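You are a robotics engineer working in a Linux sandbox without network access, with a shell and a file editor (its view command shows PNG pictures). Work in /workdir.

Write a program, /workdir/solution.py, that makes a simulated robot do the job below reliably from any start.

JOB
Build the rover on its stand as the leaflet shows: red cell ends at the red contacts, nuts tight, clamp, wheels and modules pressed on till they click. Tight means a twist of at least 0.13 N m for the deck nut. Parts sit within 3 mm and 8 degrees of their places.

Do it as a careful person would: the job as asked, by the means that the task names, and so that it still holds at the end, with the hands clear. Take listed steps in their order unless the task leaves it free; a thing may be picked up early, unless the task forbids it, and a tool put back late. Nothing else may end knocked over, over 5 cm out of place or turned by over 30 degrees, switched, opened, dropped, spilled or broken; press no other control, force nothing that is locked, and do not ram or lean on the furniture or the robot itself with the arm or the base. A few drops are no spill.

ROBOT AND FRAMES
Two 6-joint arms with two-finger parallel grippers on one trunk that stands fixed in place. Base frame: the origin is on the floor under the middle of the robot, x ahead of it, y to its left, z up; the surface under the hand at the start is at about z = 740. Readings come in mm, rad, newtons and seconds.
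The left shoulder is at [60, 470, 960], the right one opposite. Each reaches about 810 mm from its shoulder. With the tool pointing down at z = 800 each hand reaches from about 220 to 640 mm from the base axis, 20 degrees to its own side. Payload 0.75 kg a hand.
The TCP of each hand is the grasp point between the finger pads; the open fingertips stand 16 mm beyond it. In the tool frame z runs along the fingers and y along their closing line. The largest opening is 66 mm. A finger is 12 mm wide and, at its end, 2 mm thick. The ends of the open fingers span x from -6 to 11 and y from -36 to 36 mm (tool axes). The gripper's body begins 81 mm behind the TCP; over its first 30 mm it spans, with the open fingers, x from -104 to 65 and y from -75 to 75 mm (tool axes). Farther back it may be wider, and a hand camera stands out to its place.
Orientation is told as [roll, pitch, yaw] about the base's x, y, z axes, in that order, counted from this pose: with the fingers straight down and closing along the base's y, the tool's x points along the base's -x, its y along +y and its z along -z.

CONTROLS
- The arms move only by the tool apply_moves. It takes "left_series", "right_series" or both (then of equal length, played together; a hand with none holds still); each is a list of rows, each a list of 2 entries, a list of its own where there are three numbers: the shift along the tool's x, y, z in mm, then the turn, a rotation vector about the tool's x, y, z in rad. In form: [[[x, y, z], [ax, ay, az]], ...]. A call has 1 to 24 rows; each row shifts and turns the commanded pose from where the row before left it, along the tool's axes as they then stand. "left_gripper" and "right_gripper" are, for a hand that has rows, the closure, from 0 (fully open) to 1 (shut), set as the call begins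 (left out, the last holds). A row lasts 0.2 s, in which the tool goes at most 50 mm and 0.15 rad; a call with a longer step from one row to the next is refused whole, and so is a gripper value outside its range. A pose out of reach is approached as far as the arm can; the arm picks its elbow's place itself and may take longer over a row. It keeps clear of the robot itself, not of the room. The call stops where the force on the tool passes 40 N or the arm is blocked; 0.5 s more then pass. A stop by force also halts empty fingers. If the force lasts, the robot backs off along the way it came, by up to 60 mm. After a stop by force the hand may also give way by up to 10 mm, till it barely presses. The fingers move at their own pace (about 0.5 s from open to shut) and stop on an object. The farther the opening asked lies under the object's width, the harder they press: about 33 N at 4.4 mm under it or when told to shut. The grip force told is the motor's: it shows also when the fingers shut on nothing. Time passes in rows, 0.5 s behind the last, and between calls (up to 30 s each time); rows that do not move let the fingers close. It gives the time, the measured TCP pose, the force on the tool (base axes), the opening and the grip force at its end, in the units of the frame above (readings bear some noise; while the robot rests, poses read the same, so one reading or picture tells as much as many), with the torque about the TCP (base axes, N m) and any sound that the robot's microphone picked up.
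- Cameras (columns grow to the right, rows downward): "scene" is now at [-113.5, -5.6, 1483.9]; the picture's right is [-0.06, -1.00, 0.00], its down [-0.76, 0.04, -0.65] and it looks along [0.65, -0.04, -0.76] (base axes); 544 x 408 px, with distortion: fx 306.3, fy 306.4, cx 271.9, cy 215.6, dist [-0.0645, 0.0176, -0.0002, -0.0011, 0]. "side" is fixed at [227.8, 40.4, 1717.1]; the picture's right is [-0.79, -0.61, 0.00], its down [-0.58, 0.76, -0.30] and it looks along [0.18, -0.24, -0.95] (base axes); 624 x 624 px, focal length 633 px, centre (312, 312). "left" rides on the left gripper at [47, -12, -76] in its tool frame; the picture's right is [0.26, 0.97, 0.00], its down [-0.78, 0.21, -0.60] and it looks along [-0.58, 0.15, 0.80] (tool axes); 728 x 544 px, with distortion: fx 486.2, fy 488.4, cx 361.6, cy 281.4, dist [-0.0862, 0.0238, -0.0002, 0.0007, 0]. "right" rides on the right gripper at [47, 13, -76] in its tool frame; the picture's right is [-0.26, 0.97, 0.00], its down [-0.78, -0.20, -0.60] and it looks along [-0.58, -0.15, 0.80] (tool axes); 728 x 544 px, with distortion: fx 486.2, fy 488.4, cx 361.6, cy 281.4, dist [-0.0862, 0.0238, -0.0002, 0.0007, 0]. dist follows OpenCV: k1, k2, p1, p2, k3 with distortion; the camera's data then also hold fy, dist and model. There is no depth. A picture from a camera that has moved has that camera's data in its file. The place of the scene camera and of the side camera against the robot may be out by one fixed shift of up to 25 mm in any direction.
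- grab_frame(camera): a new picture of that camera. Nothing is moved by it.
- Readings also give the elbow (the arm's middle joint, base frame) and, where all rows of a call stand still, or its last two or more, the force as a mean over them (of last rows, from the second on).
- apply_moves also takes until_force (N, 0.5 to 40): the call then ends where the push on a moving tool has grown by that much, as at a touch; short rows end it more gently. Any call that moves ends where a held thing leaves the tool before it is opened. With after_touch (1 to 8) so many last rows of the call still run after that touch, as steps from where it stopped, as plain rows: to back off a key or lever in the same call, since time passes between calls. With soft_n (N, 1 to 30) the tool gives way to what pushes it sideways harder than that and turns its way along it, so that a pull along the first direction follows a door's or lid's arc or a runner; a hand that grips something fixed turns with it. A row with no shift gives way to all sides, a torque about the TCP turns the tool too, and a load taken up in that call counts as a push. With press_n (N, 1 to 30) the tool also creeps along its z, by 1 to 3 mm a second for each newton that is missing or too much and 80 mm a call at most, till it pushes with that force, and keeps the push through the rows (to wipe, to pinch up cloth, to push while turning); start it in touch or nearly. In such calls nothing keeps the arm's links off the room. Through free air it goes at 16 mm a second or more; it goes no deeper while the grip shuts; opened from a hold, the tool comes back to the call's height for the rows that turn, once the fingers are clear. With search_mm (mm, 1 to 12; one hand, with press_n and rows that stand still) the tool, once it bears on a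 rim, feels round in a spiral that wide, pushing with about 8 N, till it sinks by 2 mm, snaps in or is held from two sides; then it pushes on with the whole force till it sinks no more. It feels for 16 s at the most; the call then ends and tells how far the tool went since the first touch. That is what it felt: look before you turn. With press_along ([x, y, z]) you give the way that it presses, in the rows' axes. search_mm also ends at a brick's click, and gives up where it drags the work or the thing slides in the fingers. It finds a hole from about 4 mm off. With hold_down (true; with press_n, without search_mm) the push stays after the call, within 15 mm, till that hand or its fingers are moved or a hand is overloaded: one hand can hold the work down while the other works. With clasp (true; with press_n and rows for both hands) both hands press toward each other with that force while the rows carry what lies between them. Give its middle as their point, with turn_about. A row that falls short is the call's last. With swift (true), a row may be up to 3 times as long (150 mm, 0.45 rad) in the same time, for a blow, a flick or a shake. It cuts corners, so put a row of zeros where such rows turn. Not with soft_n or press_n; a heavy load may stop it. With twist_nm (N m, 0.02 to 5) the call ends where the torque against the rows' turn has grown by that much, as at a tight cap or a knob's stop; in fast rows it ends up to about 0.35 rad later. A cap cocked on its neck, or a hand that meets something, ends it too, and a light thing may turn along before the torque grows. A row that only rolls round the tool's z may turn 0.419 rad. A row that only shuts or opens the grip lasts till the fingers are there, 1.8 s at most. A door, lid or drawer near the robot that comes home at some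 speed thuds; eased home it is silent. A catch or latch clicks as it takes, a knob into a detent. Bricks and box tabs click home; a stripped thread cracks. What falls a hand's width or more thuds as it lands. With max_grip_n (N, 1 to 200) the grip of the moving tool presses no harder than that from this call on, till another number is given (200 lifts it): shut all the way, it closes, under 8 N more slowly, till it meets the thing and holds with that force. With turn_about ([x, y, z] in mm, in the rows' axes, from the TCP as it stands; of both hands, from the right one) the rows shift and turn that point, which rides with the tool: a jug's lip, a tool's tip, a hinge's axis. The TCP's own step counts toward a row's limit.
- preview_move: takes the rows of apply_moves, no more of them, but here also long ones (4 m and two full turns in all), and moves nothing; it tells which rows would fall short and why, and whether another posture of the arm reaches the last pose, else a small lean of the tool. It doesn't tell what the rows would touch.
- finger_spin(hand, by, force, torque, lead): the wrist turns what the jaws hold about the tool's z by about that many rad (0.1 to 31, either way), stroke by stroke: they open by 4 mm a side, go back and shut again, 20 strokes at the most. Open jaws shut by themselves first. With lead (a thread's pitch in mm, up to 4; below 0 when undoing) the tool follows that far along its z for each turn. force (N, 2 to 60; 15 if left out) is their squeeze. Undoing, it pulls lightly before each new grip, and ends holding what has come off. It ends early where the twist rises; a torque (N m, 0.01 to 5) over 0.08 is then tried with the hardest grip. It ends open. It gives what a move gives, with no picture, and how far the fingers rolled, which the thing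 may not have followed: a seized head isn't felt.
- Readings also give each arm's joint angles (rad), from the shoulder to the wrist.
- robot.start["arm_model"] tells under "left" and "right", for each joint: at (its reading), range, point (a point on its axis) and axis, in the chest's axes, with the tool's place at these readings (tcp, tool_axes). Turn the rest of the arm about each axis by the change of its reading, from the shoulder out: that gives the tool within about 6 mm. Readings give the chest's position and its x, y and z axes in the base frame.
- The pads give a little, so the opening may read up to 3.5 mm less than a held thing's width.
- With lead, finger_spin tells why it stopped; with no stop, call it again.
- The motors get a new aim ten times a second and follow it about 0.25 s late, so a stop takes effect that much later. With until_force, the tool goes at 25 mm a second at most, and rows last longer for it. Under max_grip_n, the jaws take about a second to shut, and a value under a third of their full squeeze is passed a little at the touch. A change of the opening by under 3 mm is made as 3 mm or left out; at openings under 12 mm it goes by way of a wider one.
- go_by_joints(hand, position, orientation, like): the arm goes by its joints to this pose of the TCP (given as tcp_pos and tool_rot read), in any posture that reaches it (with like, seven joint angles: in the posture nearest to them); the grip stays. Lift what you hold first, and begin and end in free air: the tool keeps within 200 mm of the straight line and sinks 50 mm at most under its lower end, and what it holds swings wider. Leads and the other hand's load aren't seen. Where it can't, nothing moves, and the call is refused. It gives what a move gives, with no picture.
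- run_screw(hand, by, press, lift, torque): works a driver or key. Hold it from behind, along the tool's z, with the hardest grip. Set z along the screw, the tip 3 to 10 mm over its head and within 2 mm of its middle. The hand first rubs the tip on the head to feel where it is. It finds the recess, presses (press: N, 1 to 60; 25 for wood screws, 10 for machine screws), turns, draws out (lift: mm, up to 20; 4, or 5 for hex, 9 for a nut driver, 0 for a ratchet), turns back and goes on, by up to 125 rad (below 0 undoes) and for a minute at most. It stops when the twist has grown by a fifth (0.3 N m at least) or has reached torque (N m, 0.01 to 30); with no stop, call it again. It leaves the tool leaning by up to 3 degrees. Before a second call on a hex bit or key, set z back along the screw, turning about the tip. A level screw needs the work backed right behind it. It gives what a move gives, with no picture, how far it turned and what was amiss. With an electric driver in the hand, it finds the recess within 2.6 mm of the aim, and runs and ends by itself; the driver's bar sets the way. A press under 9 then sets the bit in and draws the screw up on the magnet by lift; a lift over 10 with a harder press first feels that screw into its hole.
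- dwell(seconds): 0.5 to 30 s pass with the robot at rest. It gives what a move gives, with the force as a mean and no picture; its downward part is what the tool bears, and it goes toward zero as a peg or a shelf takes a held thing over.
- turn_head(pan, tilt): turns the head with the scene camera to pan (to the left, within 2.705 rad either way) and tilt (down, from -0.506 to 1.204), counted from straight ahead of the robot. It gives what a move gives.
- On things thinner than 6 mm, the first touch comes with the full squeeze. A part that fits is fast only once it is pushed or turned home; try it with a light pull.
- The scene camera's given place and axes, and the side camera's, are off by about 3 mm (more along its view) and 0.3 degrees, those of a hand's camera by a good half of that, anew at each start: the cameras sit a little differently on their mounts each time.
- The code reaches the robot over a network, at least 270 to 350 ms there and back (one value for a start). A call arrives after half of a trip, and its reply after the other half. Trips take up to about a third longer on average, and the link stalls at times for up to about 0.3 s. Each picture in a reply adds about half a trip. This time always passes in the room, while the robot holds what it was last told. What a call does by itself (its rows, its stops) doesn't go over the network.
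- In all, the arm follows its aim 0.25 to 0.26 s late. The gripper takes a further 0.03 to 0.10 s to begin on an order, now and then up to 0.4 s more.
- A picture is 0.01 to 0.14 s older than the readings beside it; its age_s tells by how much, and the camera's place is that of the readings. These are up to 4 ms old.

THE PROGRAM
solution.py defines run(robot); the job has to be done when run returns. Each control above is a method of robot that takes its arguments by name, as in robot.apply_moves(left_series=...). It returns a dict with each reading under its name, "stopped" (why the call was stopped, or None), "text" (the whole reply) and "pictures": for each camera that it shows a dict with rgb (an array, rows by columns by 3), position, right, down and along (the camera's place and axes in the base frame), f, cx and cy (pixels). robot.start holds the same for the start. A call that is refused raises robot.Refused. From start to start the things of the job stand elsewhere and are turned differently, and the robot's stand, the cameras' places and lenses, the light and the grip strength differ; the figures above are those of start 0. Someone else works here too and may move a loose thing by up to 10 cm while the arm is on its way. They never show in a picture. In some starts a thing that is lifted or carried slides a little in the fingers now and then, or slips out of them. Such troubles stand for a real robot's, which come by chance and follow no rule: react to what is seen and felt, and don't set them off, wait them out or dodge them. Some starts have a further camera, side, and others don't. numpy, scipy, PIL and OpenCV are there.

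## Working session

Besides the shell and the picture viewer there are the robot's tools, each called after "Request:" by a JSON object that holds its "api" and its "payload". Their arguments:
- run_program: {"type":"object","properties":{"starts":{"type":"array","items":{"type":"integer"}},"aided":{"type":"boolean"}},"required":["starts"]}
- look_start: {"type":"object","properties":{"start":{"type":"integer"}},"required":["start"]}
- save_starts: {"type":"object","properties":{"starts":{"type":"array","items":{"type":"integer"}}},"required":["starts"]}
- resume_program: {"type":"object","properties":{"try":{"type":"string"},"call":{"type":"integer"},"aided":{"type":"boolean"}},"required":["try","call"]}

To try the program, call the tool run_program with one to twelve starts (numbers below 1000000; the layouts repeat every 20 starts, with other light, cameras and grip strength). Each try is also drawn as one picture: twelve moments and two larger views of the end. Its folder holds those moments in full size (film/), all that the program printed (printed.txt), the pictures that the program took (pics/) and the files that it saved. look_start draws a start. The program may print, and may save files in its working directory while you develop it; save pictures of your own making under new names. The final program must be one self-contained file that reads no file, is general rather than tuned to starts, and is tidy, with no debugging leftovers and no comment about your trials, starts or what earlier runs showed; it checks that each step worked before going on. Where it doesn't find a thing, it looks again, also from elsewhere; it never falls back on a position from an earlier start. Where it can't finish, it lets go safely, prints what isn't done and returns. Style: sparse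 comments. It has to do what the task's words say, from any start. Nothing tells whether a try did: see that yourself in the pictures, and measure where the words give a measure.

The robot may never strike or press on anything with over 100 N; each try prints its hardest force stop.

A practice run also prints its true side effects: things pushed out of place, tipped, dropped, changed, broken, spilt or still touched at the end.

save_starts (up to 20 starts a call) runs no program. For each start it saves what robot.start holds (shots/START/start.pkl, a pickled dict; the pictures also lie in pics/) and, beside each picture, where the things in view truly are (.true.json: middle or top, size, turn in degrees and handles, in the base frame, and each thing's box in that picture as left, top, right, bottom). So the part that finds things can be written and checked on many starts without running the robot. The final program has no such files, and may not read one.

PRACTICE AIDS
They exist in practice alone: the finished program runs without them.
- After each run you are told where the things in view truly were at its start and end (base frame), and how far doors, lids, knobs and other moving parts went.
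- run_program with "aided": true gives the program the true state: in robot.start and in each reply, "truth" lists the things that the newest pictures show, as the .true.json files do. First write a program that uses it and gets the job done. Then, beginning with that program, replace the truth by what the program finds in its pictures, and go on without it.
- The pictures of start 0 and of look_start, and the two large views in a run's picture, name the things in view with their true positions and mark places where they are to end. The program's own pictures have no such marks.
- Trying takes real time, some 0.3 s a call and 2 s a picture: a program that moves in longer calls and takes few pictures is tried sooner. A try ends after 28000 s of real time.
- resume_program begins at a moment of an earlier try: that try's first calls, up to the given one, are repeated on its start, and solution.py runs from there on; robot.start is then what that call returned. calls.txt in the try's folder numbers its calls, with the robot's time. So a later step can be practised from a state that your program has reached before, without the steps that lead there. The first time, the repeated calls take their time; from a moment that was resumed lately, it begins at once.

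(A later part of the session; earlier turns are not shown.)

```bash
cd /workdir && cat src/c_vision.py src/e_kit.py
```

```text
# ---------------------------------------------------------------- pictures

TONES = np.array([[1 / 3, 1 / 3, 1 / 3], [1., -1, 0], [0, -1, 1.]])


def tones(rgb):
    """Log brightness and two log colour ratios."""
    return np.log(np.asarray(rgb, np.float32) + 14) @ TONES.T.astype(np.float32)


def sample(image, uv):
    flat = uv.reshape(-1, 2).astype(np.float32)
    rows = np.resize(flat, (len(flat) // 512 + 1, 512, 2))
    out = cv2.remap(image, rows, None, cv2.INTER_LINEAR, borderMode=cv2.BORDER_REPLICATE)
    return out.reshape(-1, *image.shape[2:])[:len(flat)].reshape(*uv.shape[:-1], *image.shape[2:]).astype(np.float32)


class View:
    """A picture; T is its camera's pose in the frame that things are looked for in."""

    def __init__(self, picture):
        self.rgb = cv2.GaussianBlur(np.ascontiguousarray(picture['rgb']), (0, 0), .7)
        self.focal = np.array([picture['f'], picture.get('fy', picture['f'])])
        self.middle = np.array([picture['cx'], picture['cy']])
        self.dist = np.array(picture.get('dist', np.zeros(5)), float)
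        axes = np.array([picture['right'], picture['down'], picture['along']]).T
        self.T = pose(picture['position'], Rotation.from_matrix(axes).as_matrix())
        self.free = np.zeros(self.rgb.shape[:2], np.uint8)
        self.free[3:-3, 3:-3] = 1

    def pixel(self, X):
        """Pixels of points given in the camera's axes."""
        z = np.maximum(X[..., 2], 1.)
        x, y = X[..., 0] / z, X[..., 1] / z
        k1, k2, p1, p2, k3 = self.dist
        r = np.minimum(x * x + y * y, 1.5)
        return np.stack([x * k + 2 * p1 * x * y + p2 * (r + 2 * x * x),
                         y * k + 2 * p2 * x * y + p1 * (r + 2 * y * y)], -1) * self.focal + self.middle

    def project(self, P):
        return self.pixel(apply(inv(self.T), P))

    def rays(self, uv):
        K = np.array([[self.focal[0], 0, self.middle[0]], [0, self.focal[1], self.middle[1]], [0, 0, 1]])
        xy = cv2.undistortPoints(np.asarray(uv, float).reshape(-1, 1, 2), K, self.dist)[:, 0]
        return unit(np.c_[xy, np.ones(len(xy))]) @ self.T[:3, :3].T

    def on_level(self, uv, z):
        d = self.rays(uv)
        return self.T[:3, 3] + d * ((z - self.T[2, 3]) / d[:, 2:])

    def shows(self, uv):
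        u, v = np.moveaxis(np.clip(uv, 0, np.array(self.free.shape[::-1]) - 1).round().astype(int), -1, 0)
        return self.free[v, u] > 0


def shaded(scene, which, normal):
    return scene.colour[which] * (.5 + .5 * np.clip(normal[:, 2:], -.2, 1))


class Edges:
    """The visible edge points of one placed shape, each with the like edges that lie near it in a picture."""
    KEPT = 4

    def __init__(self, view, shape, T, others, reach, most=900, pitch=4.):
        eye = view.T[:3, 3]
        P, along, owner, rank = shape.edges(apply(inv(T), eye))
        to_camera = inv(view.T) @ T
        X = apply(to_camera, P)
        stride = np.maximum(1, np.round(pitch * X[:, 2] / view.focal[0] / shape.PITCH))
        keep = np.flatnonzero((X[:, 2] > 20) & (rank % stride == 0) & view.shows(view.pixel(X)))
        keep = keep[np.linspace(0, len(keep) - 1, min(len(keep), int(2.5 * most))).astype(int)]
        P, along, owner, X = P[keep], along[keep], owner[keep], X[keep]
        sight = apply(T, P) - eye
        far = norm(sight)
        side = np.cross(unit(sight), along @ T[:3, :3].T)
        good = norm(side) > .3
        side = unit(side) * (far / view.focal[0])[:, None]
        scene = Scene([(shape, T)] + list(others))
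        thin = shape.kind[owner] == LINE
        on_own, colours = thin, []
        for s in (-.35, .35, -.9, .9):
            hit, which, normal = scene.cast(eye, unit(sight + s * side))
            own = (which >= 0) & (scene.body[which] == 0) & (scene.index[which] == owner)
            good &= own | (hit > far - (1.5 if abs(s) < .5 else 6))
            on_own = on_own | own & (abs(s) < .5)
            colours.append(tones(shaded(scene, which, normal)))
        expect = np.where(thin[:, None], tones(shape.colour[owner]), colours[3]) - colours[2]
        good &= on_own & (norm(expect) > .1)
        keep = np.flatnonzero(good)
        keep = keep[np.linspace(0, len(keep) - 1, min(len(keep), most)).astype(int)]
        self.points, self.owner, X, thin, self.expect = P[keep], owner[keep], X[keep], thin[keep], expect[keep]
        self.uv = view.pixel(X)
        slope = np.stack([view.pixel(X + .01 * axis) - self.uv for axis in to_camera[:3, :3].T], -1) / .01
        tangent = unit(np.einsum('nij,nj->ni', slope, along[keep]))
        self.normal = np.c_[-tangent[:, 1], tangent[:, 0]]
        self.normal *= np.sign(np.einsum('ni,nij,nj->n', self.normal, slope, side[keep] @ T[:3, :3]))[:, None]
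        pull = np.einsum('ni,nij->nj', self.normal, slope)
        self.J = np.c_[pull, np.cross(self.points, pull)]
        self._search(view, tangent, thin, reach)

    def _search(self, view, tangent, thin, reach):
        s = np.arange(-reach - 4, reach + 5)
        across = self.uv[:, None] + s[:, None] * self.normal[:, None]
        rgb = sum(sample(view.rgb, across + k * tangent[:, None]) for k in (-1.5, 0, 1.5)) / 3
        tone = tones(rgb)

        def filtered(v):
            rise = v[:, 4:-2] - v[:, 2:-4] + .5 * (v[:, 5:-1] - v[:, 1:-5])
            return np.where(thin[:, None, None], 2 * v[:, 3:-3] - v[:, 6:] - v[:, :-6], rise)
        seen, plain = filtered(tone), filtered(rgb)
        size = norm(self.expect)[:, None]
        match = (seen * self.expect[:, None]).sum(2) / size
        mid = match[:, 1:-1]
        alike = np.maximum(mid, 0) / (norm(seen[:, 1:-1]) + 1e-6)
        merit = alike ** 2 * mid ** 2 / (mid ** 2 + (.04 + .15 * np.minimum(size, 1)) ** 2)
        merit *= (mid >= match[:, :-2]) & (mid > match[:, 2:]) & view.shows(across[:, 4:-4])
        best = np.argsort(-merit, 1)[:, :self.KEPT]
        self.merit = np.take_along_axis(merit, best, 1)
        rows = np.arange(len(best))[:, None]
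        a, b, c = ((plain[rows, best + k] * plain[rows, best + 1]).sum(2) for k in range(3))
        self.offset = best - reach + np.clip((a - c) / np.minimum(2 * (a - 2 * b + c), -1e-6), -.9, .9)


class Fit:
    """Pose of a shape that agrees best with the pictures, starting from T with covariance cov (its own axes)."""
    NOISE = 1.6

    def __init__(self, shape, T, cov, views, others=(), tries=1200, most=900):
        self.T, start = T, T
        stiff = np.linalg.inv(cov)
        self.info, self.count, self.score, self.share = np.zeros((6, 6)), 0, 0., 0.
        for first in (True, False, False):
            sets = [Edges(v, shape, self.T, others, 5, most) for v in views]
            J = np.vstack([e.J for e in sets])
            if len(J) < 8:
                return
            reach = int(np.clip(2.5 * np.sqrt(np.percentile(((J @ cov) * J).sum(1), 70)), 5, 36))
            if first and reach > 5:
                sets = [Edges(v, shape, self.T, others, reach, most) for v in views]
            offset, merit = np.vstack([e.offset for e in sets]), np.vstack([e.merit for e in sets])
            before = change(start, self.T)
            seeds = self._seeds(J, offset, merit, cov, reach, tries) if first else [np.zeros(6)]
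            results = [self._settle(J, offset, merit, stiff, before, d, first) for d in seeds]
            self.score, d, weight = max(results, key=lambda r: r[0])
            self.T = self.T @ step(d)
            self.info, self.count, self.share = J.T @ (J * weight[:, None]) / self.NOISE ** 2, len(J), weight.mean()
            self.edges, self.weight = sets, weight
            if not first and np.percentile(np.abs(J @ d), 90) < 1:
                break

    @staticmethod
    def _seeds(J, offset, merit, cov, reach, tries):
        few = np.linspace(0, len(J) - 1, min(len(J), 300)).astype(int)
        grid = np.arange(-reach - 1, reach + 2)
        table = (merit[few, :, None] * np.exp(-.5 * ((grid - offset[few, :, None]) / (1 + reach / 10)) ** 2)).max(1)
        table[:, [0, -1]] = 0
        z = np.random.default_rng(0).normal(size=(tries, 6)) * np.linspace(0, 1.3, tries)[:, None] ** .3
        d = z @ np.linalg.cholesky(cov).T
        moved = J[few] @ d.T
        score = np.take_along_axis(table, np.clip(moved.round().astype(int) + reach + 1, 0, len(grid) - 1), 1).sum(0)
        seeds = [np.zeros(6)]
        for _ in range(7):
            k = score.argmax()
            seeds.append(d[k])
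            score[np.abs(moved - moved[:, k:k + 1]).mean(0) < 1 + reach / 12] = -1
        return seeds

    def _settle(self, J, offset, merit, stiff, before, d, wide):
        for width in (3.5, 2.8, 2.2, 1.7, 1.3, 1., 1.) if wide else (1.5, 1.2, 1., .9, .9):
            miss = offset - (J @ d)[:, None]
            like = merit / (1 + (miss / width) ** 2 / 2) ** 2
            pick = like.argmax(1)[:, None]
            weight, aim = np.take_along_axis(like, pick, 1)[:, 0], np.take_along_axis(offset, pick, 1)[:, 0]
            w = weight / (self.NOISE * width) ** 2
            d = np.linalg.solve(J.T @ (J * w[:, None]) + stiff, J.T @ (w * aim) - stiff @ before)
        return weight.sum() - (d + before) @ stiff @ (d + before) * .5, d, weight


def misfit(seen, expected, hue=.06, darker=.36, brighter=.2):
    """How badly tones agree with the expected ones."""
    d = seen - expected
    off = (d[..., 1] ** 2 + d[..., 2] ** 2) / (hue + .2 * norm(expected[..., 1:])) ** 2
    return np.log1p((off + (d[..., 0] / np.where(d[..., 0] < 0, darker, brighter)) ** 2) / 2)


def unlikeness(seen, rgb, white):
    """Misfit of tones with a colour that may be paled by glare, or mirror the light if it is bright."""
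    rgb = np.asarray(rgb, np.float32)
    plain, pale, mirror = (misfit(seen, tones(np.minimum(c, white)))
                           for c in (rgb, rgb + 34, rgb * np.where(rgb[..., :1] > 150, 2.3, .7)))
    return np.minimum(np.minimum(plain, 2.5), .15 + np.minimum(pale, mirror))


def skin(shape, T, eye, n=16):
    """Points of a placed shape that an eye sees, their colours, and the area that each stands for."""
    R = swing(EZ, T[:3, 3] - eye)
    X = (apply(T, shape.hull) - eye) @ R
    flat = X[:, :2] / np.maximum(X[:, 2:], 1)
    low, size = flat.min(0), np.ptp(flat, axis=0)
    grid = (np.indices((n, n)).reshape(2, -1).T + .5) / n * size + low
    rays = unit(np.c_[grid, np.ones(n * n)]) @ R.T
    scene = Scene([(shape, T)])
    reach, which, normal = scene.cast(eye, rays)
    met = which >= 0
    return ((eye + rays * reach[:, None])[met], shaded(scene, which, normal)[met],
            size.prod() * (norm(T[:3, 3] - eye) / n) ** 2)


def rough_fit(shape, cov, view):
    """Where near the origin the grey, green and blue of a large shape agree best with a picture."""
    P, expected, _ = skin(shape, np.eye(4), view.T[:3, 3] * [1, 1, 0] + [0, 0, 2000], 130)
    rng, seen, expected = np.random.default_rng(0), tones(view.rgb), tones(expected)
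    chance = norm(view.project(P) - view.middle) < 1.2 * norm(view.middle)
    chances = [(norm(expected - tones(colour)) < .05) * (chance + .01) for colour in (GREY, GREEN, BLUE)]
    keep = np.concatenate([rng.choice(len(P), count, p=p / p.sum()) for p, count in zip(chances, (300, 200, 150))])
    P, expected, stiff, middle = P[keep], expected[keep], np.linalg.inv(cov), np.zeros(6)
    for count in [3000] + [400] * 10:
        d = rng.multivariate_normal(middle, cov, count)
        uv = view.project(P @ Rotation.from_rotvec(d[:, 3:]).as_matrix().transpose(0, 2, 1) + d[:, None, :3])
        tone, shown = sample(seen, uv), view.shows(uv)
        white = ((tone - expected) * shown[..., None]).sum(1, keepdims=True) / (shown.sum(1)[:, None, None] + 1)
        merit = .8 - misfit(tone - white, expected, .12, .5, .3)
        score = (merit * shown).sum(1) - ((d @ stiff) * d).sum(1)
        best = d[np.argsort(-score)[:20]]
        middle, cov = best[:5].mean(0), .15 * cov + 1.2 * np.cov(best.T)
    return step(middle), score.max() / len(P)


# ---------------------------------------------------------------- the kit

GREY, GREEN, BLUE, RED, BLACK = (147, 149, 152), (83, 121, 102), (58, 88, 140), (188, 64, 60), (40, 40, 42)
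WHITE, GOLD, STEEL, CREAM = (215, 213, 208), (200, 165, 80), (215, 215, 210), (222, 220, 212)
YELLOW, ORANGE, BRASS, PURPLE = (222, 182, 55), (225, 150, 58), (200, 165, 90), (85, 60, 130)
BOARD, NAVY, SLATE, DARK, CHIP = (55, 110, 77), (25, 45, 55), (45, 75, 115), (52, 50, 51), (60, 61, 65)
BOTH = (-1, 1)
TABLE_Z, FLOOR_Z, MAT_X, MAT_Y = -8., 24.1, (-135.4, 133.4), 350.
STUDS = [(73.1, -34.), (73.1, 34.), (-73., -44.), (-73., 44.)]
CELL_SEATS = {-21.: -1, -57.: 1}
HOLDER = (19., -308.4)


def around(middle, half):
    return middle - half, middle + half


def disc(at, z, radius, colour):
    return rod(at, around(z, .04), radius, colour)


def socket(x, y, height, wall=2.):
    long_x = (x[0] - wall, x[1] + wall)
    return sum([box(long_x, (v, v + s * wall), (0, height), DARK) + box((u, u + s * wall), y, (0, height), DARK)
                for u, v, s in zip(x, y, BOTH)], [])


def mat_solids():
    s = plate(MAT_X, around(0, MAT_Y), (TABLE_Z, 0), 10, GREY) + outline((-132.4, 130.1), around(0, 346.4), GOLD)
    fields = [(85.8, 112.1, -220.1, -110.5), (72.9, 109.3, -330.3, -294.7), (-4.3, 64.1, -267.3, -201.6),
              (.9, 33.2, -336.5, -280.7), (-114.4, -32, -277.3, -193.4), (47, 123.2, 111.2, 189.2),
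              (-120.4, -82.1, 258.5, 322.2), (-120.4, -82.1, 195.5, 235.2)]
    for side in BOTH:
        fields += [(-51.2, 21.2, *around(side * 146.2, 26)), (-115.2, -62.9, *around(side * 142.1, 19.9))]
        for way in BOTH:
            s += box(around(-89 + way * 19.1, 2.4), around(side * 142.2, 11), (0, 4), DARK)
            s += rod((30.1 + way * 21, -234.3 + side * 19), (0, 14), 2.2, (110, 110, 105))
            for x in (65.2, 105.2):
                s += box(around(x + way * 10.9, 2.3), around(150.2 + side * 24, 4), (0, 5.8), DARK)
    s += sum([rod((22 + x, 275.5 + y), (0, 12.2), 3, GREY) for x in (-55, 55) for y in (-35, 35)], [])
    s += socket(around(HOLDER[0], 5), around(HOLDER[1], 11), 7, 3)
    return s + sum([outline(f[:2], f[2:], WHITE) for f in fields], [])


def chassis_solids():
    z = FLOOR_Z
    s = plate((-83, 83), (-55, 55), (20.4, z), 8.4, BLUE) + plate((38.2, 50.1), (-18, 18), (z, 45.1), 2, BLUE)
    for x in (1.1, 69.2):
        s += rod((x, 0), (z, 29), 2.6, STEEL) + disc((x, 0), z, 4.1, BLACK)
    for at in STUDS:
        s += rod(at, (z, 53.7), 2.35, BLUE) + rod(at, (53.7, 69), 2.4, STEEL)
    for g in BOTH:
        s += box((-5.4, -2.5), (g * 26.5, g * 53.7), (z, 32.4), BLUE)
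        s += box((58.5, 61.8), (g * 26.5, g * 53.7), (z, 32.4), BLUE)
        s += box((-2.5, 58.5), (g * 26.5, g * 29.6), (z, 37), BLUE)
        s += box((-2.5, 58.5), (g * 50.4, g * 53.7), (z, 29.2), BLUE)
        s += rod((44.2, g * 12), (45.1, 52), 2.3, BLUE)
        for x, red in CELL_SEATS.items():
            s += box(around(x, 12), (g * 33.1, g * 36.2), (z, 38.9), RED if g == red else BLACK)
            for way in BOTH:
                s += box(around(x + way * 10.9, 1.3), (g * 19, g * 29), (z, 34.1), BLUE)
    return s


def deck_solids():
    s = plate((-83, 83), (-55, 55), (-2, 0), 8, BOARD) + box(around(45, 3.6), around(-42.2, 3.6), (0, 1), CHIP)
    s += rod((-.9, 0), (0, 22), 7.4, NAVY) + disc((-.9, 0), 22, 7.1, WHITE)
    s += rod((-8.9, -34), (0, 4.8), 10, DARK) + disc((-8.9, -34), 4.8, 7.4, BOARD)
    for x, y, half_x, half_y, height in ((54.6, 0, 2.8, 21.4, 4.2), (31.6, 0, 2.8, 25.5, 4.2), (1.5, 33, 2.8, 9.4, 4.2),
                                         (-19.5, 33, 2.8, 13.4, 4.2), (-61, 0, 4.3, 10.4, 5.3)):
        s += socket(around(x, half_x), around(y, half_y), height)
    return s + sum([disc(at, 0, 2.9, DARK) for at in STUDS], [])


def module_solids(half_x, half_y, rows, long_row, short_row, colour):
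    return (plate(around(0, half_x), around(0, half_y), (-1.4, 0), 1.5, colour)
            + box(around(-rows, 2.5), around(0, long_row), (-13.3, -1.4), DARK)
            + box(around(rows, 2.5), around(0, short_row), (-13.3, -1.4), DARK))


class Kind:
    """A sort of part. A round one has its axis along z.

    rests: the part's directions that can point up when it lies on the table; the usual ones first.
    pinches: middle, closing direction and width of each way to hold it.
    flips: turns that leave it as it was.
    """

    def __init__(self, name, shape, colour, rests, pinches, flips=(), round_=False):
        self.name, self.shape, self.colour, self.round = name, shape, colour, round_
        self.rests = [unit(np.array(r, float)) for r in rests]
        self.pinches, self.flips = pinches, [np.eye(3), *flips]
        self.size, self.girth = norm(shape.hull).max(), np.median(np.ptp(shape.hull, axis=0))

    def alike(self, T, spins=24):
        """The poses that put the part just where T does."""
        turns = [np.eye(3)]
        if self.round:
            level = heading(T[2, :2]) if norm(T[2, :2]) > .02 else -heading(T[:2, 0]) * np.sign(T[2, 2])
            turns = [rz(level + a) for a in np.arange(spins) * 2 * PI / spins]
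        return np.array([T @ pose(R=R @ F) for R in turns for F in self.flips])

    def nearest(self, T, like):
        """The pose alike to T that is turned least from another."""
        poses = [T @ pose(R=F) for F in self.flips]
        if self.round:
            poses = [pose(P[:3, 3], swing(like[:3, 2], P[:3, 2]) @ like[:3, :3]) for P in poses]
        return max(poses, key=lambda P: np.trace(P[:3, :3].T @ like[:3, :3]))

    def off(self, T, goal):
        """Distance and angle between two poses of the part."""
        d = change(self.nearest(goal, T), T)
        return norm(d[:3]), norm(d[3:])


MAT, CHASSIS = Shape(mat_solids()), Shape(chassis_solids())
STATION = Shape(mat_solids() + chassis_solids())
TABLE = Shape(box((-203, 600), (-900, 900), (-38, TABLE_Z), GREEN))
BENCH = Shape(mat_solids() + chassis_solids(), box((-200, 165), (-430, 430), (-20, TABLE_Z), GREEN))
STAND = Shape(box((-70, 75), (-40, 40), (0, 20), BLACK))
SURROUNDS = Shape([(BOX, np.array([165., 0, TABLE_Z]) + ry(.3) @ [80, 0, 170], ry(.3), np.array([80., 250, 170]), WHITE)]
                  + box((168, 330), (255, 600), (TABLE_Z, 45), DARK) + box((200, 330), (-600, -255), (TABLE_Z, 45), DARK))

MOTOR = Kind('motor', Shape(box((-27.3, 13.4), (-9.9, 9.9), (-11, 11), YELLOW) + rod((0, 0), (-17, -9.9), 5, YELLOW, 'y')
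                            + rod((0, 0), (-27.5, -17), 3, WHITE, 'y'),
                            rod((0, 0), (-42.3, -27.3), 10.3, STEEL, 'x') + rod((0, 0), (-46, -42.3), 10.3, DARK, 'x')),
             YELLOW, [EZ, -EZ, -EY], [((x, 0, z), EY, 19.8) for x in (-12, -2) for z in (-7.5, -5, 0, 5, 7.5)]
             + [((-18, 0, 0), EZ, 22)])
WHEEL = Kind('wheel', Shape(rod((0, 0), (-8, 8), 24.9, DARK) + disc((0, 0), 8, 20.1, CREAM) + disc((0, 0), -8, 20.1, CREAM)
                            + disc((0, 0), 8.05, 3.3, DARK) + disc((0, 0), -8.05, 7.1, (235, 130, 85))),
             DARK, [EX, EZ, -EZ], [((0, 0, 0), EY, 50.5)], round_=True)
CELL = Kind('cell', Shape(rod((0, 0), (-32.5, 21.1), 9, ORANGE) + rod((0, 0), (21.1, 32.5), 9, RED)
                          + disc((0, 0), 32.5, 4.2, STEEL) + disc((0, 0), -32.5, 7.2, STEEL)),
            ORANGE, [EX, EZ, -EZ], [((0, 0, z), EY, 18) for z in (0, -8, 8)], round_=True)
CLAMP = Kind('clamp', Shape(plate((-7.05, 7.05), (-49, 49), (-5, 5), 3, CREAM)
                            + sum([disc((0, 12 * s), 5 * t, 2.75, DARK) for s in BOTH for t in BOTH], [])),
             CREAM, [EZ, EX], [((0, y, 0), EX, 14.1) for y in (0, -14, 14)] + [((0, 0, 0), EZ, 10)],
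             [rx(PI), ry(PI), rz(PI)])
SPACER = Kind('spacer', Shape(rod((0, 0), (-17, 17), 6.5, BRASS) + sum([disc((0, 0), 17 * s, 2.9, (45, 30, 8)) for s in BOTH], [])),
              BRASS, [EZ, EX], [((0, 0, z), EY, 13) for z in (4, 10)], [rx(PI)], True)
NUT = Kind('nut', Shape(rod((0, 0), (-5, 5), 10.6, DARK) + rod((0, 0), (-8, -5), 6.5, DARK)
                        + sum([disc((0, 0), z, 2.7, (42, 32, 12)) for z in (-8, 5)], [])),
           DARK, [EZ, -EZ, EX], [((0, 0, 0), EY, 21.2)], round_=True)
DECK = Kind('deck', Shape(deck_solids()), BOARD, [EZ], [((-.9, 0, 13), rz(a)[:, 0], 15) for a in np.arange(12) * PI / 12])
CONTROLLER = Kind('controller', Shape(
    module_solids(14, 26.1, 11.5, 25.1, 21, PURPLE) + box((-4, 4), (16.7, 25.2), (0, 2.5), STEEL)
    + box((-6.4, 6.4), (-24, -14.3), (0, 2.6), STEEL) + box(around(.3, 4.5), around(1.9, 4.5), (0, 1), CHIP, PI / 4)),
    PURPLE, [EZ, -EZ, EX, -EX], [((0, 0, -3.5), EX, 28), ((0, 0, -1), EY, 52.2)])
DRIVER = Kind('driver', Shape(module_solids(13.1, 14.1, 10.5, 13, 9, RED) + box((-6.3, 6.3), (-2.2, 10.5), (0, 8.3), DARK)
                              + rod((0, -8.8), (0, 7.3), 2.9, WHITE)),
              RED, [EZ, EX, -EX, EY, -EY, -EZ], [((0, 0, -3.5), EX, 26.2), ((0, 0, -1), EY, 28.2)])
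SOUNDER = Kind('sounder', Shape(rod((0, 0), (-5.5, 5.5), 11, CREAM) + rod((0, 0), (-11.5, -5.5), 6.8, DARK)
                                + disc((0, 0), 5.5, 5.9, GOLD) + disc((0, 0), 5.55, 1.7, DARK)),
               CREAM, [EZ, EX, -EZ], [((0, 0, 0), EY, 22)], round_=True)
RANGE = Kind('range sensor', Shape(box((-1.4, 0), (-22.8, 22.8), (-11, 11), SLATE) + box((-8.1, 0), (-10, 10), (-25, -11), DARK)
                                   + sum([rod((13 * s, 0), (-12.9, -1.4), 7.8, STEEL, 'x') for s in BOTH], [])),
             SLATE, [(1, 0, .26), EX, -EX, EZ], [((-.8, 0, 2), EY, 45.6)])
```

```bash
cd /workdir && cat src/f_world.py src/h_bench.py
```

```text
# ---------------------------------------------------------------- what is known of the bench

FINGER_HULLS = ([(x, y, 19.5) for x in (-3, 7.5) for y in (0, 2)] + [(x, y, -45) for x in (-17, 19.5) for y in (3, 32)],
                [(x, y, z) for x, z in ((18, -31), (41.5, -64), (-20, -62), (-15, -31)) for y in (3, 40)])
AREA = np.array([[-198., -455.], [150., 455.]])


class Hand:
    """An arm as it truly stands in the station's frame.

    A Kalman filter learns from the arm's pictures where its base stands, how its camera is mounted, and how its
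    joints differ from their readings: by an offset, by the load and by the angle. The rest is a passing error.
    """
    BASE, PASSING, MOUNT, OFFSET, LOAD, GAIN = range(6)
    MIDDLE = np.array([0, .8, 1, 0, 1.3, 0])
    REST = spread(.15, .0008)

    def __init__(self, arm, picture, base):
        self.arm, self.side, self.base = arm, arm.side, base
        self.told_mount = inv(arm.tool(arm.q)) @ View(picture).T
        self.errors, self.seen_at = np.zeros((6, 6)), arm.q
        self.cov = block_diag(spread([15, 15, 6], [.008, .008, .03]), self.REST, spread([1.2, 1.2, 1.8], .003),
                              spread(.02, .045), spread(.002, .002), spread(.002, .002))
        self.load = self.grip = self.first_grip = self.pinch = None
        self.idle = arm.joints(pose([270, 440 * arm.side, 1030], DOWN))[0]

    def bend(self, q):
        e = self.errors
        return e[self.OFFSET] + e[self.LOAD] * self.arm.weight_torque(q) + e[self.GAIN] * (q - self.MIDDLE)

    def tool(self, q=None):
        q = self.arm.q if q is None else q
        return self.base @ self.arm.tool(q + self.bend(q)) @ step(self.errors[self.PASSING])

    @property
    def mount(self):
        return self.told_mount @ step(self.errors[self.MOUNT])

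    def joints(self, T):
        ideal = self.arm.joints(inv(self.base) @ T @ inv(step(self.errors[self.PASSING])))[0]
        return ideal - self.bend(ideal - self.bend(ideal))

    @property
    def held(self):
        return self.tool() @ self.grip

    def view(self, picture):
        view = View(picture)
        q = self.arm.q = self.arm.joints(view.T @ inv(self.told_mount))[0]
        keep = np.exp(-np.abs(q - self.seen_at) @ LEVER / 150)
        fade = np.repeat([1, keep, 1, 1, 1, 1], 6)
        self.errors[self.PASSING] *= keep
        self.cov *= np.outer(fade, fade)
        self.cov[6:12, 6:12] += (1.1 - keep ** 2) * self.REST
        view.T, self.seen_at = self.tool() @ self.mount, q
        for hull, side in itertools.product(FINGER_HULLS, BOTH):
            P = (np.array(hull) + [0, self.arm.width / 2, 0]) * [1, side, 1]
            P = (P[:, None, None] + (P[:, None] - P[:, None, None]) * np.linspace(0, 1, 8)[:, None]).reshape(-1, 3)
            outline_ = cv2.convexHull(np.clip(view.pixel(apply(inv(self.mount), P)), -9000, 9000).astype(np.int32))
            cv2.fillConvexPoly(view.free, outline_, 0)
            cv2.polylines(view.free, [outline_], True, 0, 14)
        return view

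    def effects(self):
        """How each error moves the station as the camera sees it."""
        q, tool = self.arm.q, self.tool()
        J = adjoint(self.base) @ self.arm.jacobian(q + self.bend(q), np.zeros(3))
        return -np.hstack([np.eye(6), adjoint(tool), adjoint(tool @ self.mount), J,
                           J * self.arm.weight_torque(q), J * (q - self.MIDDLE)])

    def doubt(self):
        H = self.effects()
        return H @ self.cov @ H.T

    def learn(self, view, station, info):
        H, S = self.effects(), self.doubt()
        gain, camera = self.cov @ H.T @ np.linalg.inv(S), inv(station) @ view.T
        self.cov -= gain @ (S - np.linalg.inv(np.linalg.inv(S) + info)) @ gain.T
        for _ in range(3):
            self.errors += (gain @ change(np.eye(4), self.tool() @ self.mount @ inv(camera))).reshape(6, 6)
            self.base, self.errors[self.BASE] = step(self.errors[self.BASE]) @ self.base, 0
        view.T = self.tool() @ self.mount

    def unsettle(self, shift):
        """Allows for the station having slid."""
        self.cov[:6, :6] += spread([shift, shift, .01], [1e-5, 1e-5, shift / 200])


@lru_cache(maxsize=60)
def heights(shape, placed):
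    """Lowest corner and cells of a placed shape's height map, at 1 mm."""
    T = np.frombuffer(placed).reshape(4, 4)
    P, scene = apply(T, shape.hull), Scene([(shape, T)])
    low = np.maximum(np.floor(P[:, :2].min(0)), Relief.CORNER).astype(int)
    size = np.maximum(np.minimum(np.ceil(P[:, :2].max(0)) + 1, Relief.CORNER + Relief.SIZE).astype(int) - low, 1)
    cells, eye = np.c_[np.indices(size).reshape(2, -1).T + low, np.zeros(size.prod())], np.array([0, 0, 1e6])
    z = []
    for chunk in np.array_split(unit(cells - eye), 1 + len(cells) // 8000):
        reach, which, _ = scene.cast(eye, chunk)
        z.append(np.where(which >= 0, eye[2] + reach * chunk[:, 2], TABLE_Z))
    return low - Relief.CORNER, np.concatenate(z).reshape(size).astype(np.float32)


class Relief:
    """The height of the highest thing over each spot of the bench, and within some distances of it."""
    CORNER, SIZE = np.array([-380, -600]), np.array([720, 1200])
    WIDENED = (0, 1, 3, 6, 11, 17)

    def __init__(self, bodies):
        z = np.full(self.SIZE, TABLE_Z, np.float32)
        for shape, T in bodies:
            (i, j), patch = heights(shape, T.tobytes())
            window = z[i:i + patch.shape[0], j:j + patch.shape[1]]
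            np.maximum(window, patch[:window.shape[0], :window.shape[1]], out=window)
        layers = [z]
        for r in np.diff(self.WIDENED):
            layers.append(cv2.dilate(layers[-1], (norm(np.indices((2 * r + 1,) * 2).T - r) < r + .3).astype(np.uint8)))
        self.layers = np.array(layers)

    def under(self, P, layer=0):
        i, j = (np.clip((P[..., k] - self.CORNER[k] + .5).astype(int), 0, self.SIZE[k] - 1) for k in (0, 1))
        return self.layers[layer, i, j]

    def dropped(self, shape, T):
        P = apply(T, shape.points)
        return shifted(T, EZ * (self.under(P) - P[:, 2]).max())


class Part:
    def __init__(self, kind, T, views=()):
        self.kind, self.T, self.views = kind, T, list(views)
        self.merit = self.weight = 0.
        self.seat = None

    @property
    def body(self):
        return self.kind.shape, self.T


def world_spread(T, shift, turn):
    """Covariance, in a pose's own axes, of shifts and turns along the station's axes."""
    A = adjoint(pose(R=T[:3, :3].T))
    return A @ spread(shift, turn) @ A.T


class Finder:
    """Finds loose parts in pictures: by colour, then by colour patterns, then by edges."""
    CELL, LEAST = 4, .2

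    def __init__(self, fixed):
        self.fixed, self.ground = fixed, Relief(fixed)

    def prepare(self, view, bodies):
        """Evens out a picture's light, and notes how well the known things explain it."""
        size = view.free.shape[1] // self.CELL, view.free.shape[0] // self.CELL
        uv = np.indices(size).T.reshape(-1, 2) * self.CELL + (self.CELL - 1) / 2
        scene, rays = Scene(self.fixed + bodies), view.rays(uv)
        reach, which, normal = scene.cast(view.T[:3, 3], rays)
        expected = tones(shaded(scene, which, normal)).reshape(*size[::-1], 3)
        seen = tones(cv2.resize(view.rgb, size, interpolation=cv2.INTER_AREA))
        view.spots = (view.T[:3, 3] + rays * reach[:, None]).reshape(expected.shape).astype(np.float32)
        x, y = view.spots[..., 0], np.abs(view.spots[..., 1])
        inside = (x > AREA[0, 0]) & (y < AREA[1, 1]) & (x < AREA[1, 0] + 45 * (view.spots[..., 1] < -250))
        view.inside = inside & view.shows(uv).reshape(inside.shape)
        plain = view.inside & (normal[:, 2] > .9).reshape(inside.shape) & (expected[..., 0] > 4.3)
        light = np.median((seen - expected)[plain], 0) * np.ones_like(seen) if plain.any() else 0 * seen
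        for blur in (40, 14):
            weight = (plain * np.exp(-2 * misfit(seen - light, expected)))[..., None].astype(np.float32)
            smooth = cv2.GaussianBlur(np.dstack([(seen - expected - light) * weight, weight]), (0, 0), blur)
            light = light + smooth[..., :3] / (smooth[..., 3:] + .02)
        gain = np.exp(-light @ np.linalg.inv(TONES).T).astype(np.float32)
        view.gain, view.coarse = gain, tones(cv2.resize(view.rgb, size, interpolation=cv2.INTER_AREA) * gain)
        near = [np.roll(expected, shift, axis) for shift in (-1, 0, 1) for axis in (0, 1)]
        odd = (np.min([misfit(view.coarse, e, .045, .3, .09) for e in near], 0) * view.inside).astype(np.float32)
        view.unexplained = cv2.morphologyEx(np.minimum(odd, 2.5), cv2.MORPH_OPEN, np.ones((3, 3)))

    def explain(self, view, part):
        uv = view.project(apply(part.T, part.kind.shape.hull)) / self.CELL
        hull = cv2.convexHull(np.clip(uv, -999, 999).astype(np.int32))
        cv2.fillConvexPoly(view.unexplained, hull, 0)
        cv2.polylines(view.unexplained, [hull], True, 0, 3)

    def evidence(self, view, P, expected):
        """How much better the given tones explain a picture at some points than the known things do."""
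        uv = view.project(P)
        small = (uv + .5) / self.CELL - .5
        gain = sample(view.gain, small)
        unlike = unlikeness(tones(sample(view.rgb, uv) * gain), expected, 240 * gain)
        return np.maximum(sample(view.unexplained, small) - unlike, -.8) * view.shows(uv)

    def hints(self, kind, view):
        """Strengths and places of the patches that have a kind's colour."""
        like = np.min([unlikeness(view.coarse, np.array(kind.colour) * f, 240 * view.gain) for f in (1, .6)], 0)
        gain = np.maximum(view.unexplained - like, -.3) * view.inside
        width = kind.girth * view.focal[0] / self.CELL / max(view.T[2, 3], 100)
        gain = cv2.GaussianBlur(gain.astype(np.float32), (0, 0), width * .3)
        peaks = (gain == cv2.dilate(gain, np.ones((int(width) | 1,) * 2))) & (gain > .2) & view.inside
        P = view.spots[peaks]
        up = view.T[:3, 3] - P
        return zip(gain[peaks], P + up / up[:, 2:] * min(kind.girth * .6, 18))

    def guesses(self, kind, view, place):
        """The resting poses near a place whose colours suit a picture best."""
        eye, found = view.T[:3, 3], []
        grid = np.c_[np.indices((5, 5)).reshape(2, -1).T - 2, np.zeros(25)] * kind.size
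        leans = [np.eye(3)]
        for out, edge in ((EX, MAT_X[1]), (-EX, -MAT_X[0]), (EY, MAT_Y), (-EY, MAT_Y)):
            if -6 < place @ out - edge < kind.size + 4:
                leans += [rotation(np.cross(EZ, out) * a) for a in (.35, .7) if a * kind.girth < 18]
        for (n, rest), lean in itertools.product(enumerate(kind.rests), leans):
            for yaw in np.arange(1 if kind.round and abs(rest[2]) > .99 else 24) * PI / 12:
                if n and lean[2, 2] < 1 and kind.rests[n][2] < .99:
                    break
                T = pose(place, lean @ rz(yaw) @ swing(rest, EZ))
                for _ in range(2):
                    T = self.ground.dropped(kind.shape, T)
                    T = pose(eye + (place - eye) * (T[2, 3] - eye[2]) / (place[2] - eye[2]), T[:3, :3])
                P, expected, area = skin(kind.shape, T, eye, 13)
                shift = np.zeros(3)
                for pitch in (.35, .12, .04)[:2 + (kind.size > 40)]:
                    score = self.evidence(view, P + (shift + grid * pitch)[:, None], expected).sum(1) * area
                    shift = shift + grid[score.argmax()] * pitch
                found.append((score.max() * (1 - .05 * n), n, shifted(T, shift)))
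        found.sort(key=lambda f: -f[0])
        chosen = []
        for score, n, T in found:
            if score > .6 * found[0][0] and all(kind.off(T, other)[1] > .33 for _, other in chosen):
                if sum(m == n for m, _ in chosen) < 3:
                    chosen.append((n, self.ground.dropped(kind.shape, T)))
        return chosen[:6]

    def settle(self, kind, T, views, bodies, shift=3., turn=.15):
        """Fits a lying part; one that may lie flat is taken to."""
        others = self.fixed + bodies
        loose = Fit(kind.shape, T, spread(shift, turn), views, others, most=400)
        rest = max([F @ r for r in kind.rests for F in kind.flips], key=lambda r: r @ loose.T[2, :3])
        if kind.round and abs(rest[2]) < .99:
            rest = rz(heading(loose.T[2, :2])) @ rest
        flat = pose(loose.T[:3, 3], swing(loose.T[:3, :3] @ rest, EZ) @ loose.T[:3, :3])
        sunk = self.ground.dropped(kind.shape, flat)
        lies = abs(sunk[2, 3] - flat[2, 3]) < 3 + 3 * (len(views) == 1)
        if lies:
            eye = views[-1].T[:3, 3]
            flat[:3, 3] = eye + (flat[:3, 3] - eye) * (sunk[2, 3] - eye[2]) / (flat[2, 3] - eye[2])
        tight = Fit(kind.shape, flat, world_spread(flat, [1.5, 1.5, .15 if lies else 2], [.003, .003, .1]), views,
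                    others, most=400)
        return tight if tight.score > .9 * loose.score - 3 else loose

    def showing(self, kind, T, views, most=3):
        """The views that show a pose best, from different sides."""
        P = apply(T, kind.shape.hull)
        worth = {v: v.shows(v.project(P)).mean() ** 2 / norm(v.T[:3, 3] - T[:3, 3]) for v in views
                 if v.shows(v.project(P)).mean() > .4}
        chosen = []
        while worth and len(chosen) < most:
            chosen.append(max(worth, key=worth.get))
            sight = chosen[-1].T[:3, 3] - T[:3, 3]
            worth = {v: w * min(1, angle(v.T[:3, 3] - T[:3, 3], sight) / .4) for v, w in worth.items() if v not in chosen}
        return chosen[::-1]

    def rate(self, kind, fit, views):
        """A part as fitted, with how well its edges and colours agree with the pictures."""
        skins = [skin(kind.shape, fit.T, v.T[:3, 3], 24) for v in views]
        gains = [self.evidence(v, P, expected) for v, (P, expected, _) in zip(views, skins)]
        part, gain = Part(kind, fit.T, views), np.concatenate(gains)
        part.merit = fit.share * np.clip(gain.sum() / max(np.count_nonzero(gain), 1), 0, 1.5) * (fit.count > 20)
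        part.weight = fit.share ** 2 * sum(g.sum() * s[2] for g, s in zip(gains, skins)) / len(views) * (fit.count > 20)
        return part

    def identify(self, kind, view, place, views, bodies):
        """The likeliest part of a kind near a place."""
        parts = [Part(kind, pose(place))]
        for n, T in self.guesses(kind, view, place):
            chosen = self.showing(kind, T, views) or [view]
            parts.append(self.rate(kind, self.settle(kind, T, chosen, bodies), chosen))
            parts[-1].weight *= 1 - .05 * n
        return max(parts, key=lambda p: p.weight)

    def search(self, kind, count, views, bodies, tries=5):
        """Up to so many parts of a kind that the known things don't account for."""
        hints = sorted([(s, P, v) for v in views for s, P in self.hints(kind, v)], key=lambda h: -h[0])
        tried, found, parts = [], [], []
        for strength, place, view in hints:
            sure = [p for p in found if p.merit > .6]
            if len(sure) >= count or len(tried) >= count + tries:
                break
            if all(norm(place - p.T[:3, 3]) > kind.size + 3 for p in sure) and sum(norm(place - p) < 14 for p in tried) < 2:
                tried.append(place)
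                found.append(self.identify(kind, view, place, views, bodies))
        for part in sorted([p for p in found if p.merit > self.LEAST], key=lambda p: -p.merit):
            if len(parts) < count and all(norm(part.T[:3, 3] - p.T[:3, 3]) > .9 * kind.girth for p in parts):
                parts.append(part)
                for view in views:
                    self.explain(view, part)
        return parts


# ---------------------------------------------------------------- looking and moving about

KIT = {DECK: 1, MOTOR: 2, CELL: 2, CONTROLLER: 1, DRIVER: 1, WHEEL: 2, RANGE: 1, CLAMP: 1, SOUNDER: 1, SPACER: 4, NUT: 4}
FRAME = Shape(box((-300, 185), (-700, 700), (700, 840), DARK) + sum([rod((60, 470 * s), (840, 1000), 95, DARK) for s in BOTH], []))
ORIGIN = np.eye(4)


class Bench:
    """The two hands, and the things on the table as far as they have been seen."""

    def __init__(self, rig):
        self.rig, self.parts, self.views, self.active = rig, [], [], None
        self.finder = Finder([(STATION, ORIGIN), (TABLE, ORIGIN), (STAND, ORIGIN)])
        self.cells = np.array([(x, y, 5.) for x in np.arange(-185, 161, 15) for y in np.arange(-435, 436, 15)])
        self.hands, self._relief = [], (None, None)

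    def bodies(self, *but):
        held = {hand.load: hand.held for hand in self.hands if hand.load}
        return [(p.kind.shape, held.get(p, p.T)) for p in self.parts if p not in but]

    def relief(self, *but):
        base = self.hands[0].base
        frame = pose((base[:3, 3] / 8).round() * 8, rz(round(heading(base[:, 0]) / .03) * .03))
        bodies = self.bodies(*but, *[hand.load for hand in self.hands])
        bodies += [(STATION, ORIGIN), (SURROUNDS, ORIGIN), (FRAME, frame)]
        key = b''.join(T.tobytes() for _, T in bodies)
        if key != self._relief[0]:
            self._relief = key, Relief(bodies)
        return self._relief[1]

    def begin(self):
        """Clears the head's view, finds the station, and lets each hand find it too."""
        rig, start = self.rig, self.rig.robot.start
        self.hands = [Hand(arm, start['pictures'][arm.name], pose([-480, 0, -748])) for arm in rig.arms]
        for hand in self.hands:
            hand.arm.resume()
            hand.arm.slide([hand.idle], **{hand.arm.name + '_gripper': 0.})
        for pan, tilt in ((0, .95), (-.3, .8), (.3, .8)):
            rig.call('turn_head', pan=pan, tilt=tilt)
            view = View(rig.picture('scene'))
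            view.T = self.hands[0].base @ view.T
            station, score = rough_fit(BENCH, spread([100, 150, 3], [.005, .005, .25]), view)
            if score > .25:
                break
        else:
            raise Trouble('the station is not to be seen')
        for hand in self.hands:
            hand.base = inv(station) @ hand.base
        for hand in self.hands:
            for k in range(5):
                self.turn_to(np.array([-20, hand.side * (70 - 20 * k), 0]), 290 - 15 * k, [hand], rz(2. * k) @ [.1 * k, 0, -1])
                if self.look(hand, True).sure:
                    break
            else:
                raise Trouble(f'the {hand.arm.name} hand does not find the station')

    def use(self, hand):
        """Sends the other hand out of the way."""
        if self.active not in (None, hand):
            self.rest(self.active)
        self.active = hand

    def rest(self, hand):
        self.go(hand, hand.tool(hand.idle))

    def go(self, hand, tool, pace=45.):
        if hand.arm.lost:
            hand.arm.resume()
        hand.arm.slide(plan_route(hand, self.relief(), tool), pace)

    def turn_to(self, point, distance, hands=None, along=-EZ):
        hand, tool = plan_look(hands or self.hands, self.relief(), point, distance, along)
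        self.use(hand)
        if hand.arm.width < WIDEST - 3:
            hand.arm.open_to(WIDEST)
        self.go(hand, tool)
        return hand

    def look(self, hand, first=False):
        """Takes a picture and finds from it where the hand truly is."""
        view = hand.view(self.rig.picture(hand.arm.name))
        others = self.bodies() + [(TABLE, ORIGIN), (STAND, ORIGIN)]
        T, cov = ORIGIN, hand.doubt()
        if first:
            T, cov = rough_fit(BENCH, cov, view)[0], cov / 20
            for _ in range(3):
                T = Fit(STATION, T, cov, [view], others, tries=3000).T
        fit = Fit(STATION, T, cov, [view], others)
        if fit.share < .45 and fit.count > 100 and not first:
            slid = Fit(STATION, T, cov + spread([5, 5, .5], [.002, .002, .025]), [view], others)
            if slid.share > max(.35, 1.2 * fit.share):
                fit = slid
                for each in self.hands:
                    each.unsettle(5.)
        view.sure, view.fit = fit.share > (.42 if first else .3) and fit.count > 40, fit
        if view.sure:
            hand.learn(view, fit.T, fit.info * min(1, 150 / fit.count))
        return view

    def cover(self, views):
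        """How well each cell of the table has been seen."""
        seen = np.zeros(len(self.cells))
        for view in views:
            sight_ = self.cells - view.T[:3, 3]
            shown = np.all([view.shows(view.project(self.cells + d)) for d in 14 * np.r_[np.eye(3), -np.eye(3)[:2]]], 0)
            seen += shown * np.clip(2.5 * -unit(sight_)[:, 2] - 1.1, 0, 1) * np.clip((420 - norm(sight_)) / 130, 0, 1)
        return seen

    def scan(self, need, views, most, least=.1):
        """Looks at the table till its cells have been seen as often as needed."""
        near = np.exp(-.5 * (norm(self.cells[:, None] - self.cells) / 55) ** 2)
        aimed = np.zeros(len(self.cells))
        for _ in range(most):
            lack = near @ np.clip(need - self.cover(views), 0, 1) / near.sum(1).max() / (1 + 2 * aimed)
            if lack.max() < least:
                break
            k = (lack * (1 + 3 * (self.cells[:, 1] * self.active.side > -60) * (lack > least))).argmax()
            aimed += near[k]
            hand = self.turn_to(self.cells[k], 235, along=rz(2.4 * len(views)) @ [.2, 0, -1])
            view = self.look(hand)
            if view.sure:
                views.append(view)
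        return views

    def missing(self):
        return {kind: n for kind, count in KIT.items() if (n := count - sum(p.kind is kind for p in self.parts))}

    def recognise(self, views):
        for view in views:
            self.finder.prepare(view, self.bodies())
        for kind, count in self.missing().items():
            self.parts += self.finder.search(kind, count, views, self.bodies())

    def survey(self, kind=None):
        """Looks over the whole table, and again from elsewhere while parts (of a kind) are missing."""
        views = []
        for need, most in ((1.1, 14), (2.2, 12), (3.3, 10)):
            self.recognise(self.scan(need, views, most))
            if kind not in self.missing() if kind else not self.missing():
                break

    def search_near(self, kind, place, views=()):
        """Looks for a part that is not where it was."""
        views, near = list(views), norm(self.cells - place * [1, 1, 0])
        for need, most in ((0, 0), (1.2 * (near < 45), 2), (1.5 * (near < 120), 5)):
            self.recognise(self.scan(need, views, most, .02))
            if kind not in self.missing():
                return
        self.survey(kind)

    def review(self, part, view):
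        """Corrects a lying part's pose by a new view; False if it isn't there."""
        finder, kind, others = self.finder, part.kind, self.bodies(part)
        finder.prepare(view, others)
        fit = Fit(kind.shape, part.T, spread(1., .025), [view], finder.fixed + others)
        stayed = finder.rate(kind, fit, [view]).merit > finder.LEAST and kind.off(fit.T, part.T)[0] < 2
        views = finder.showing(kind, part.T, part.views, 2) * int(stayed) + [view]
        found = [finder.identify(kind, view, part.T[:3, 3], views, others)] if not stayed or part.merit < .6 else []
        found.append(finder.rate(kind, finder.settle(kind, part.T, views, others), views))
        found[-1].weight *= 1.15
        best = max(found, key=lambda p: p.weight)
        note('review', kind.name, stayed, '%.2f' % best.merit, change(part.T, kind.nearest(best.T, part.T)))
        if best.merit < finder.LEAST:
            return False
        T = kind.nearest(best.T, part.T)
        part.T = Fit(kind.shape, T, world_spread(T, [.25, .25, .1], .003), [view], finder.fixed + others).T
        part.views, part.merit = views, best.merit
        return True
```

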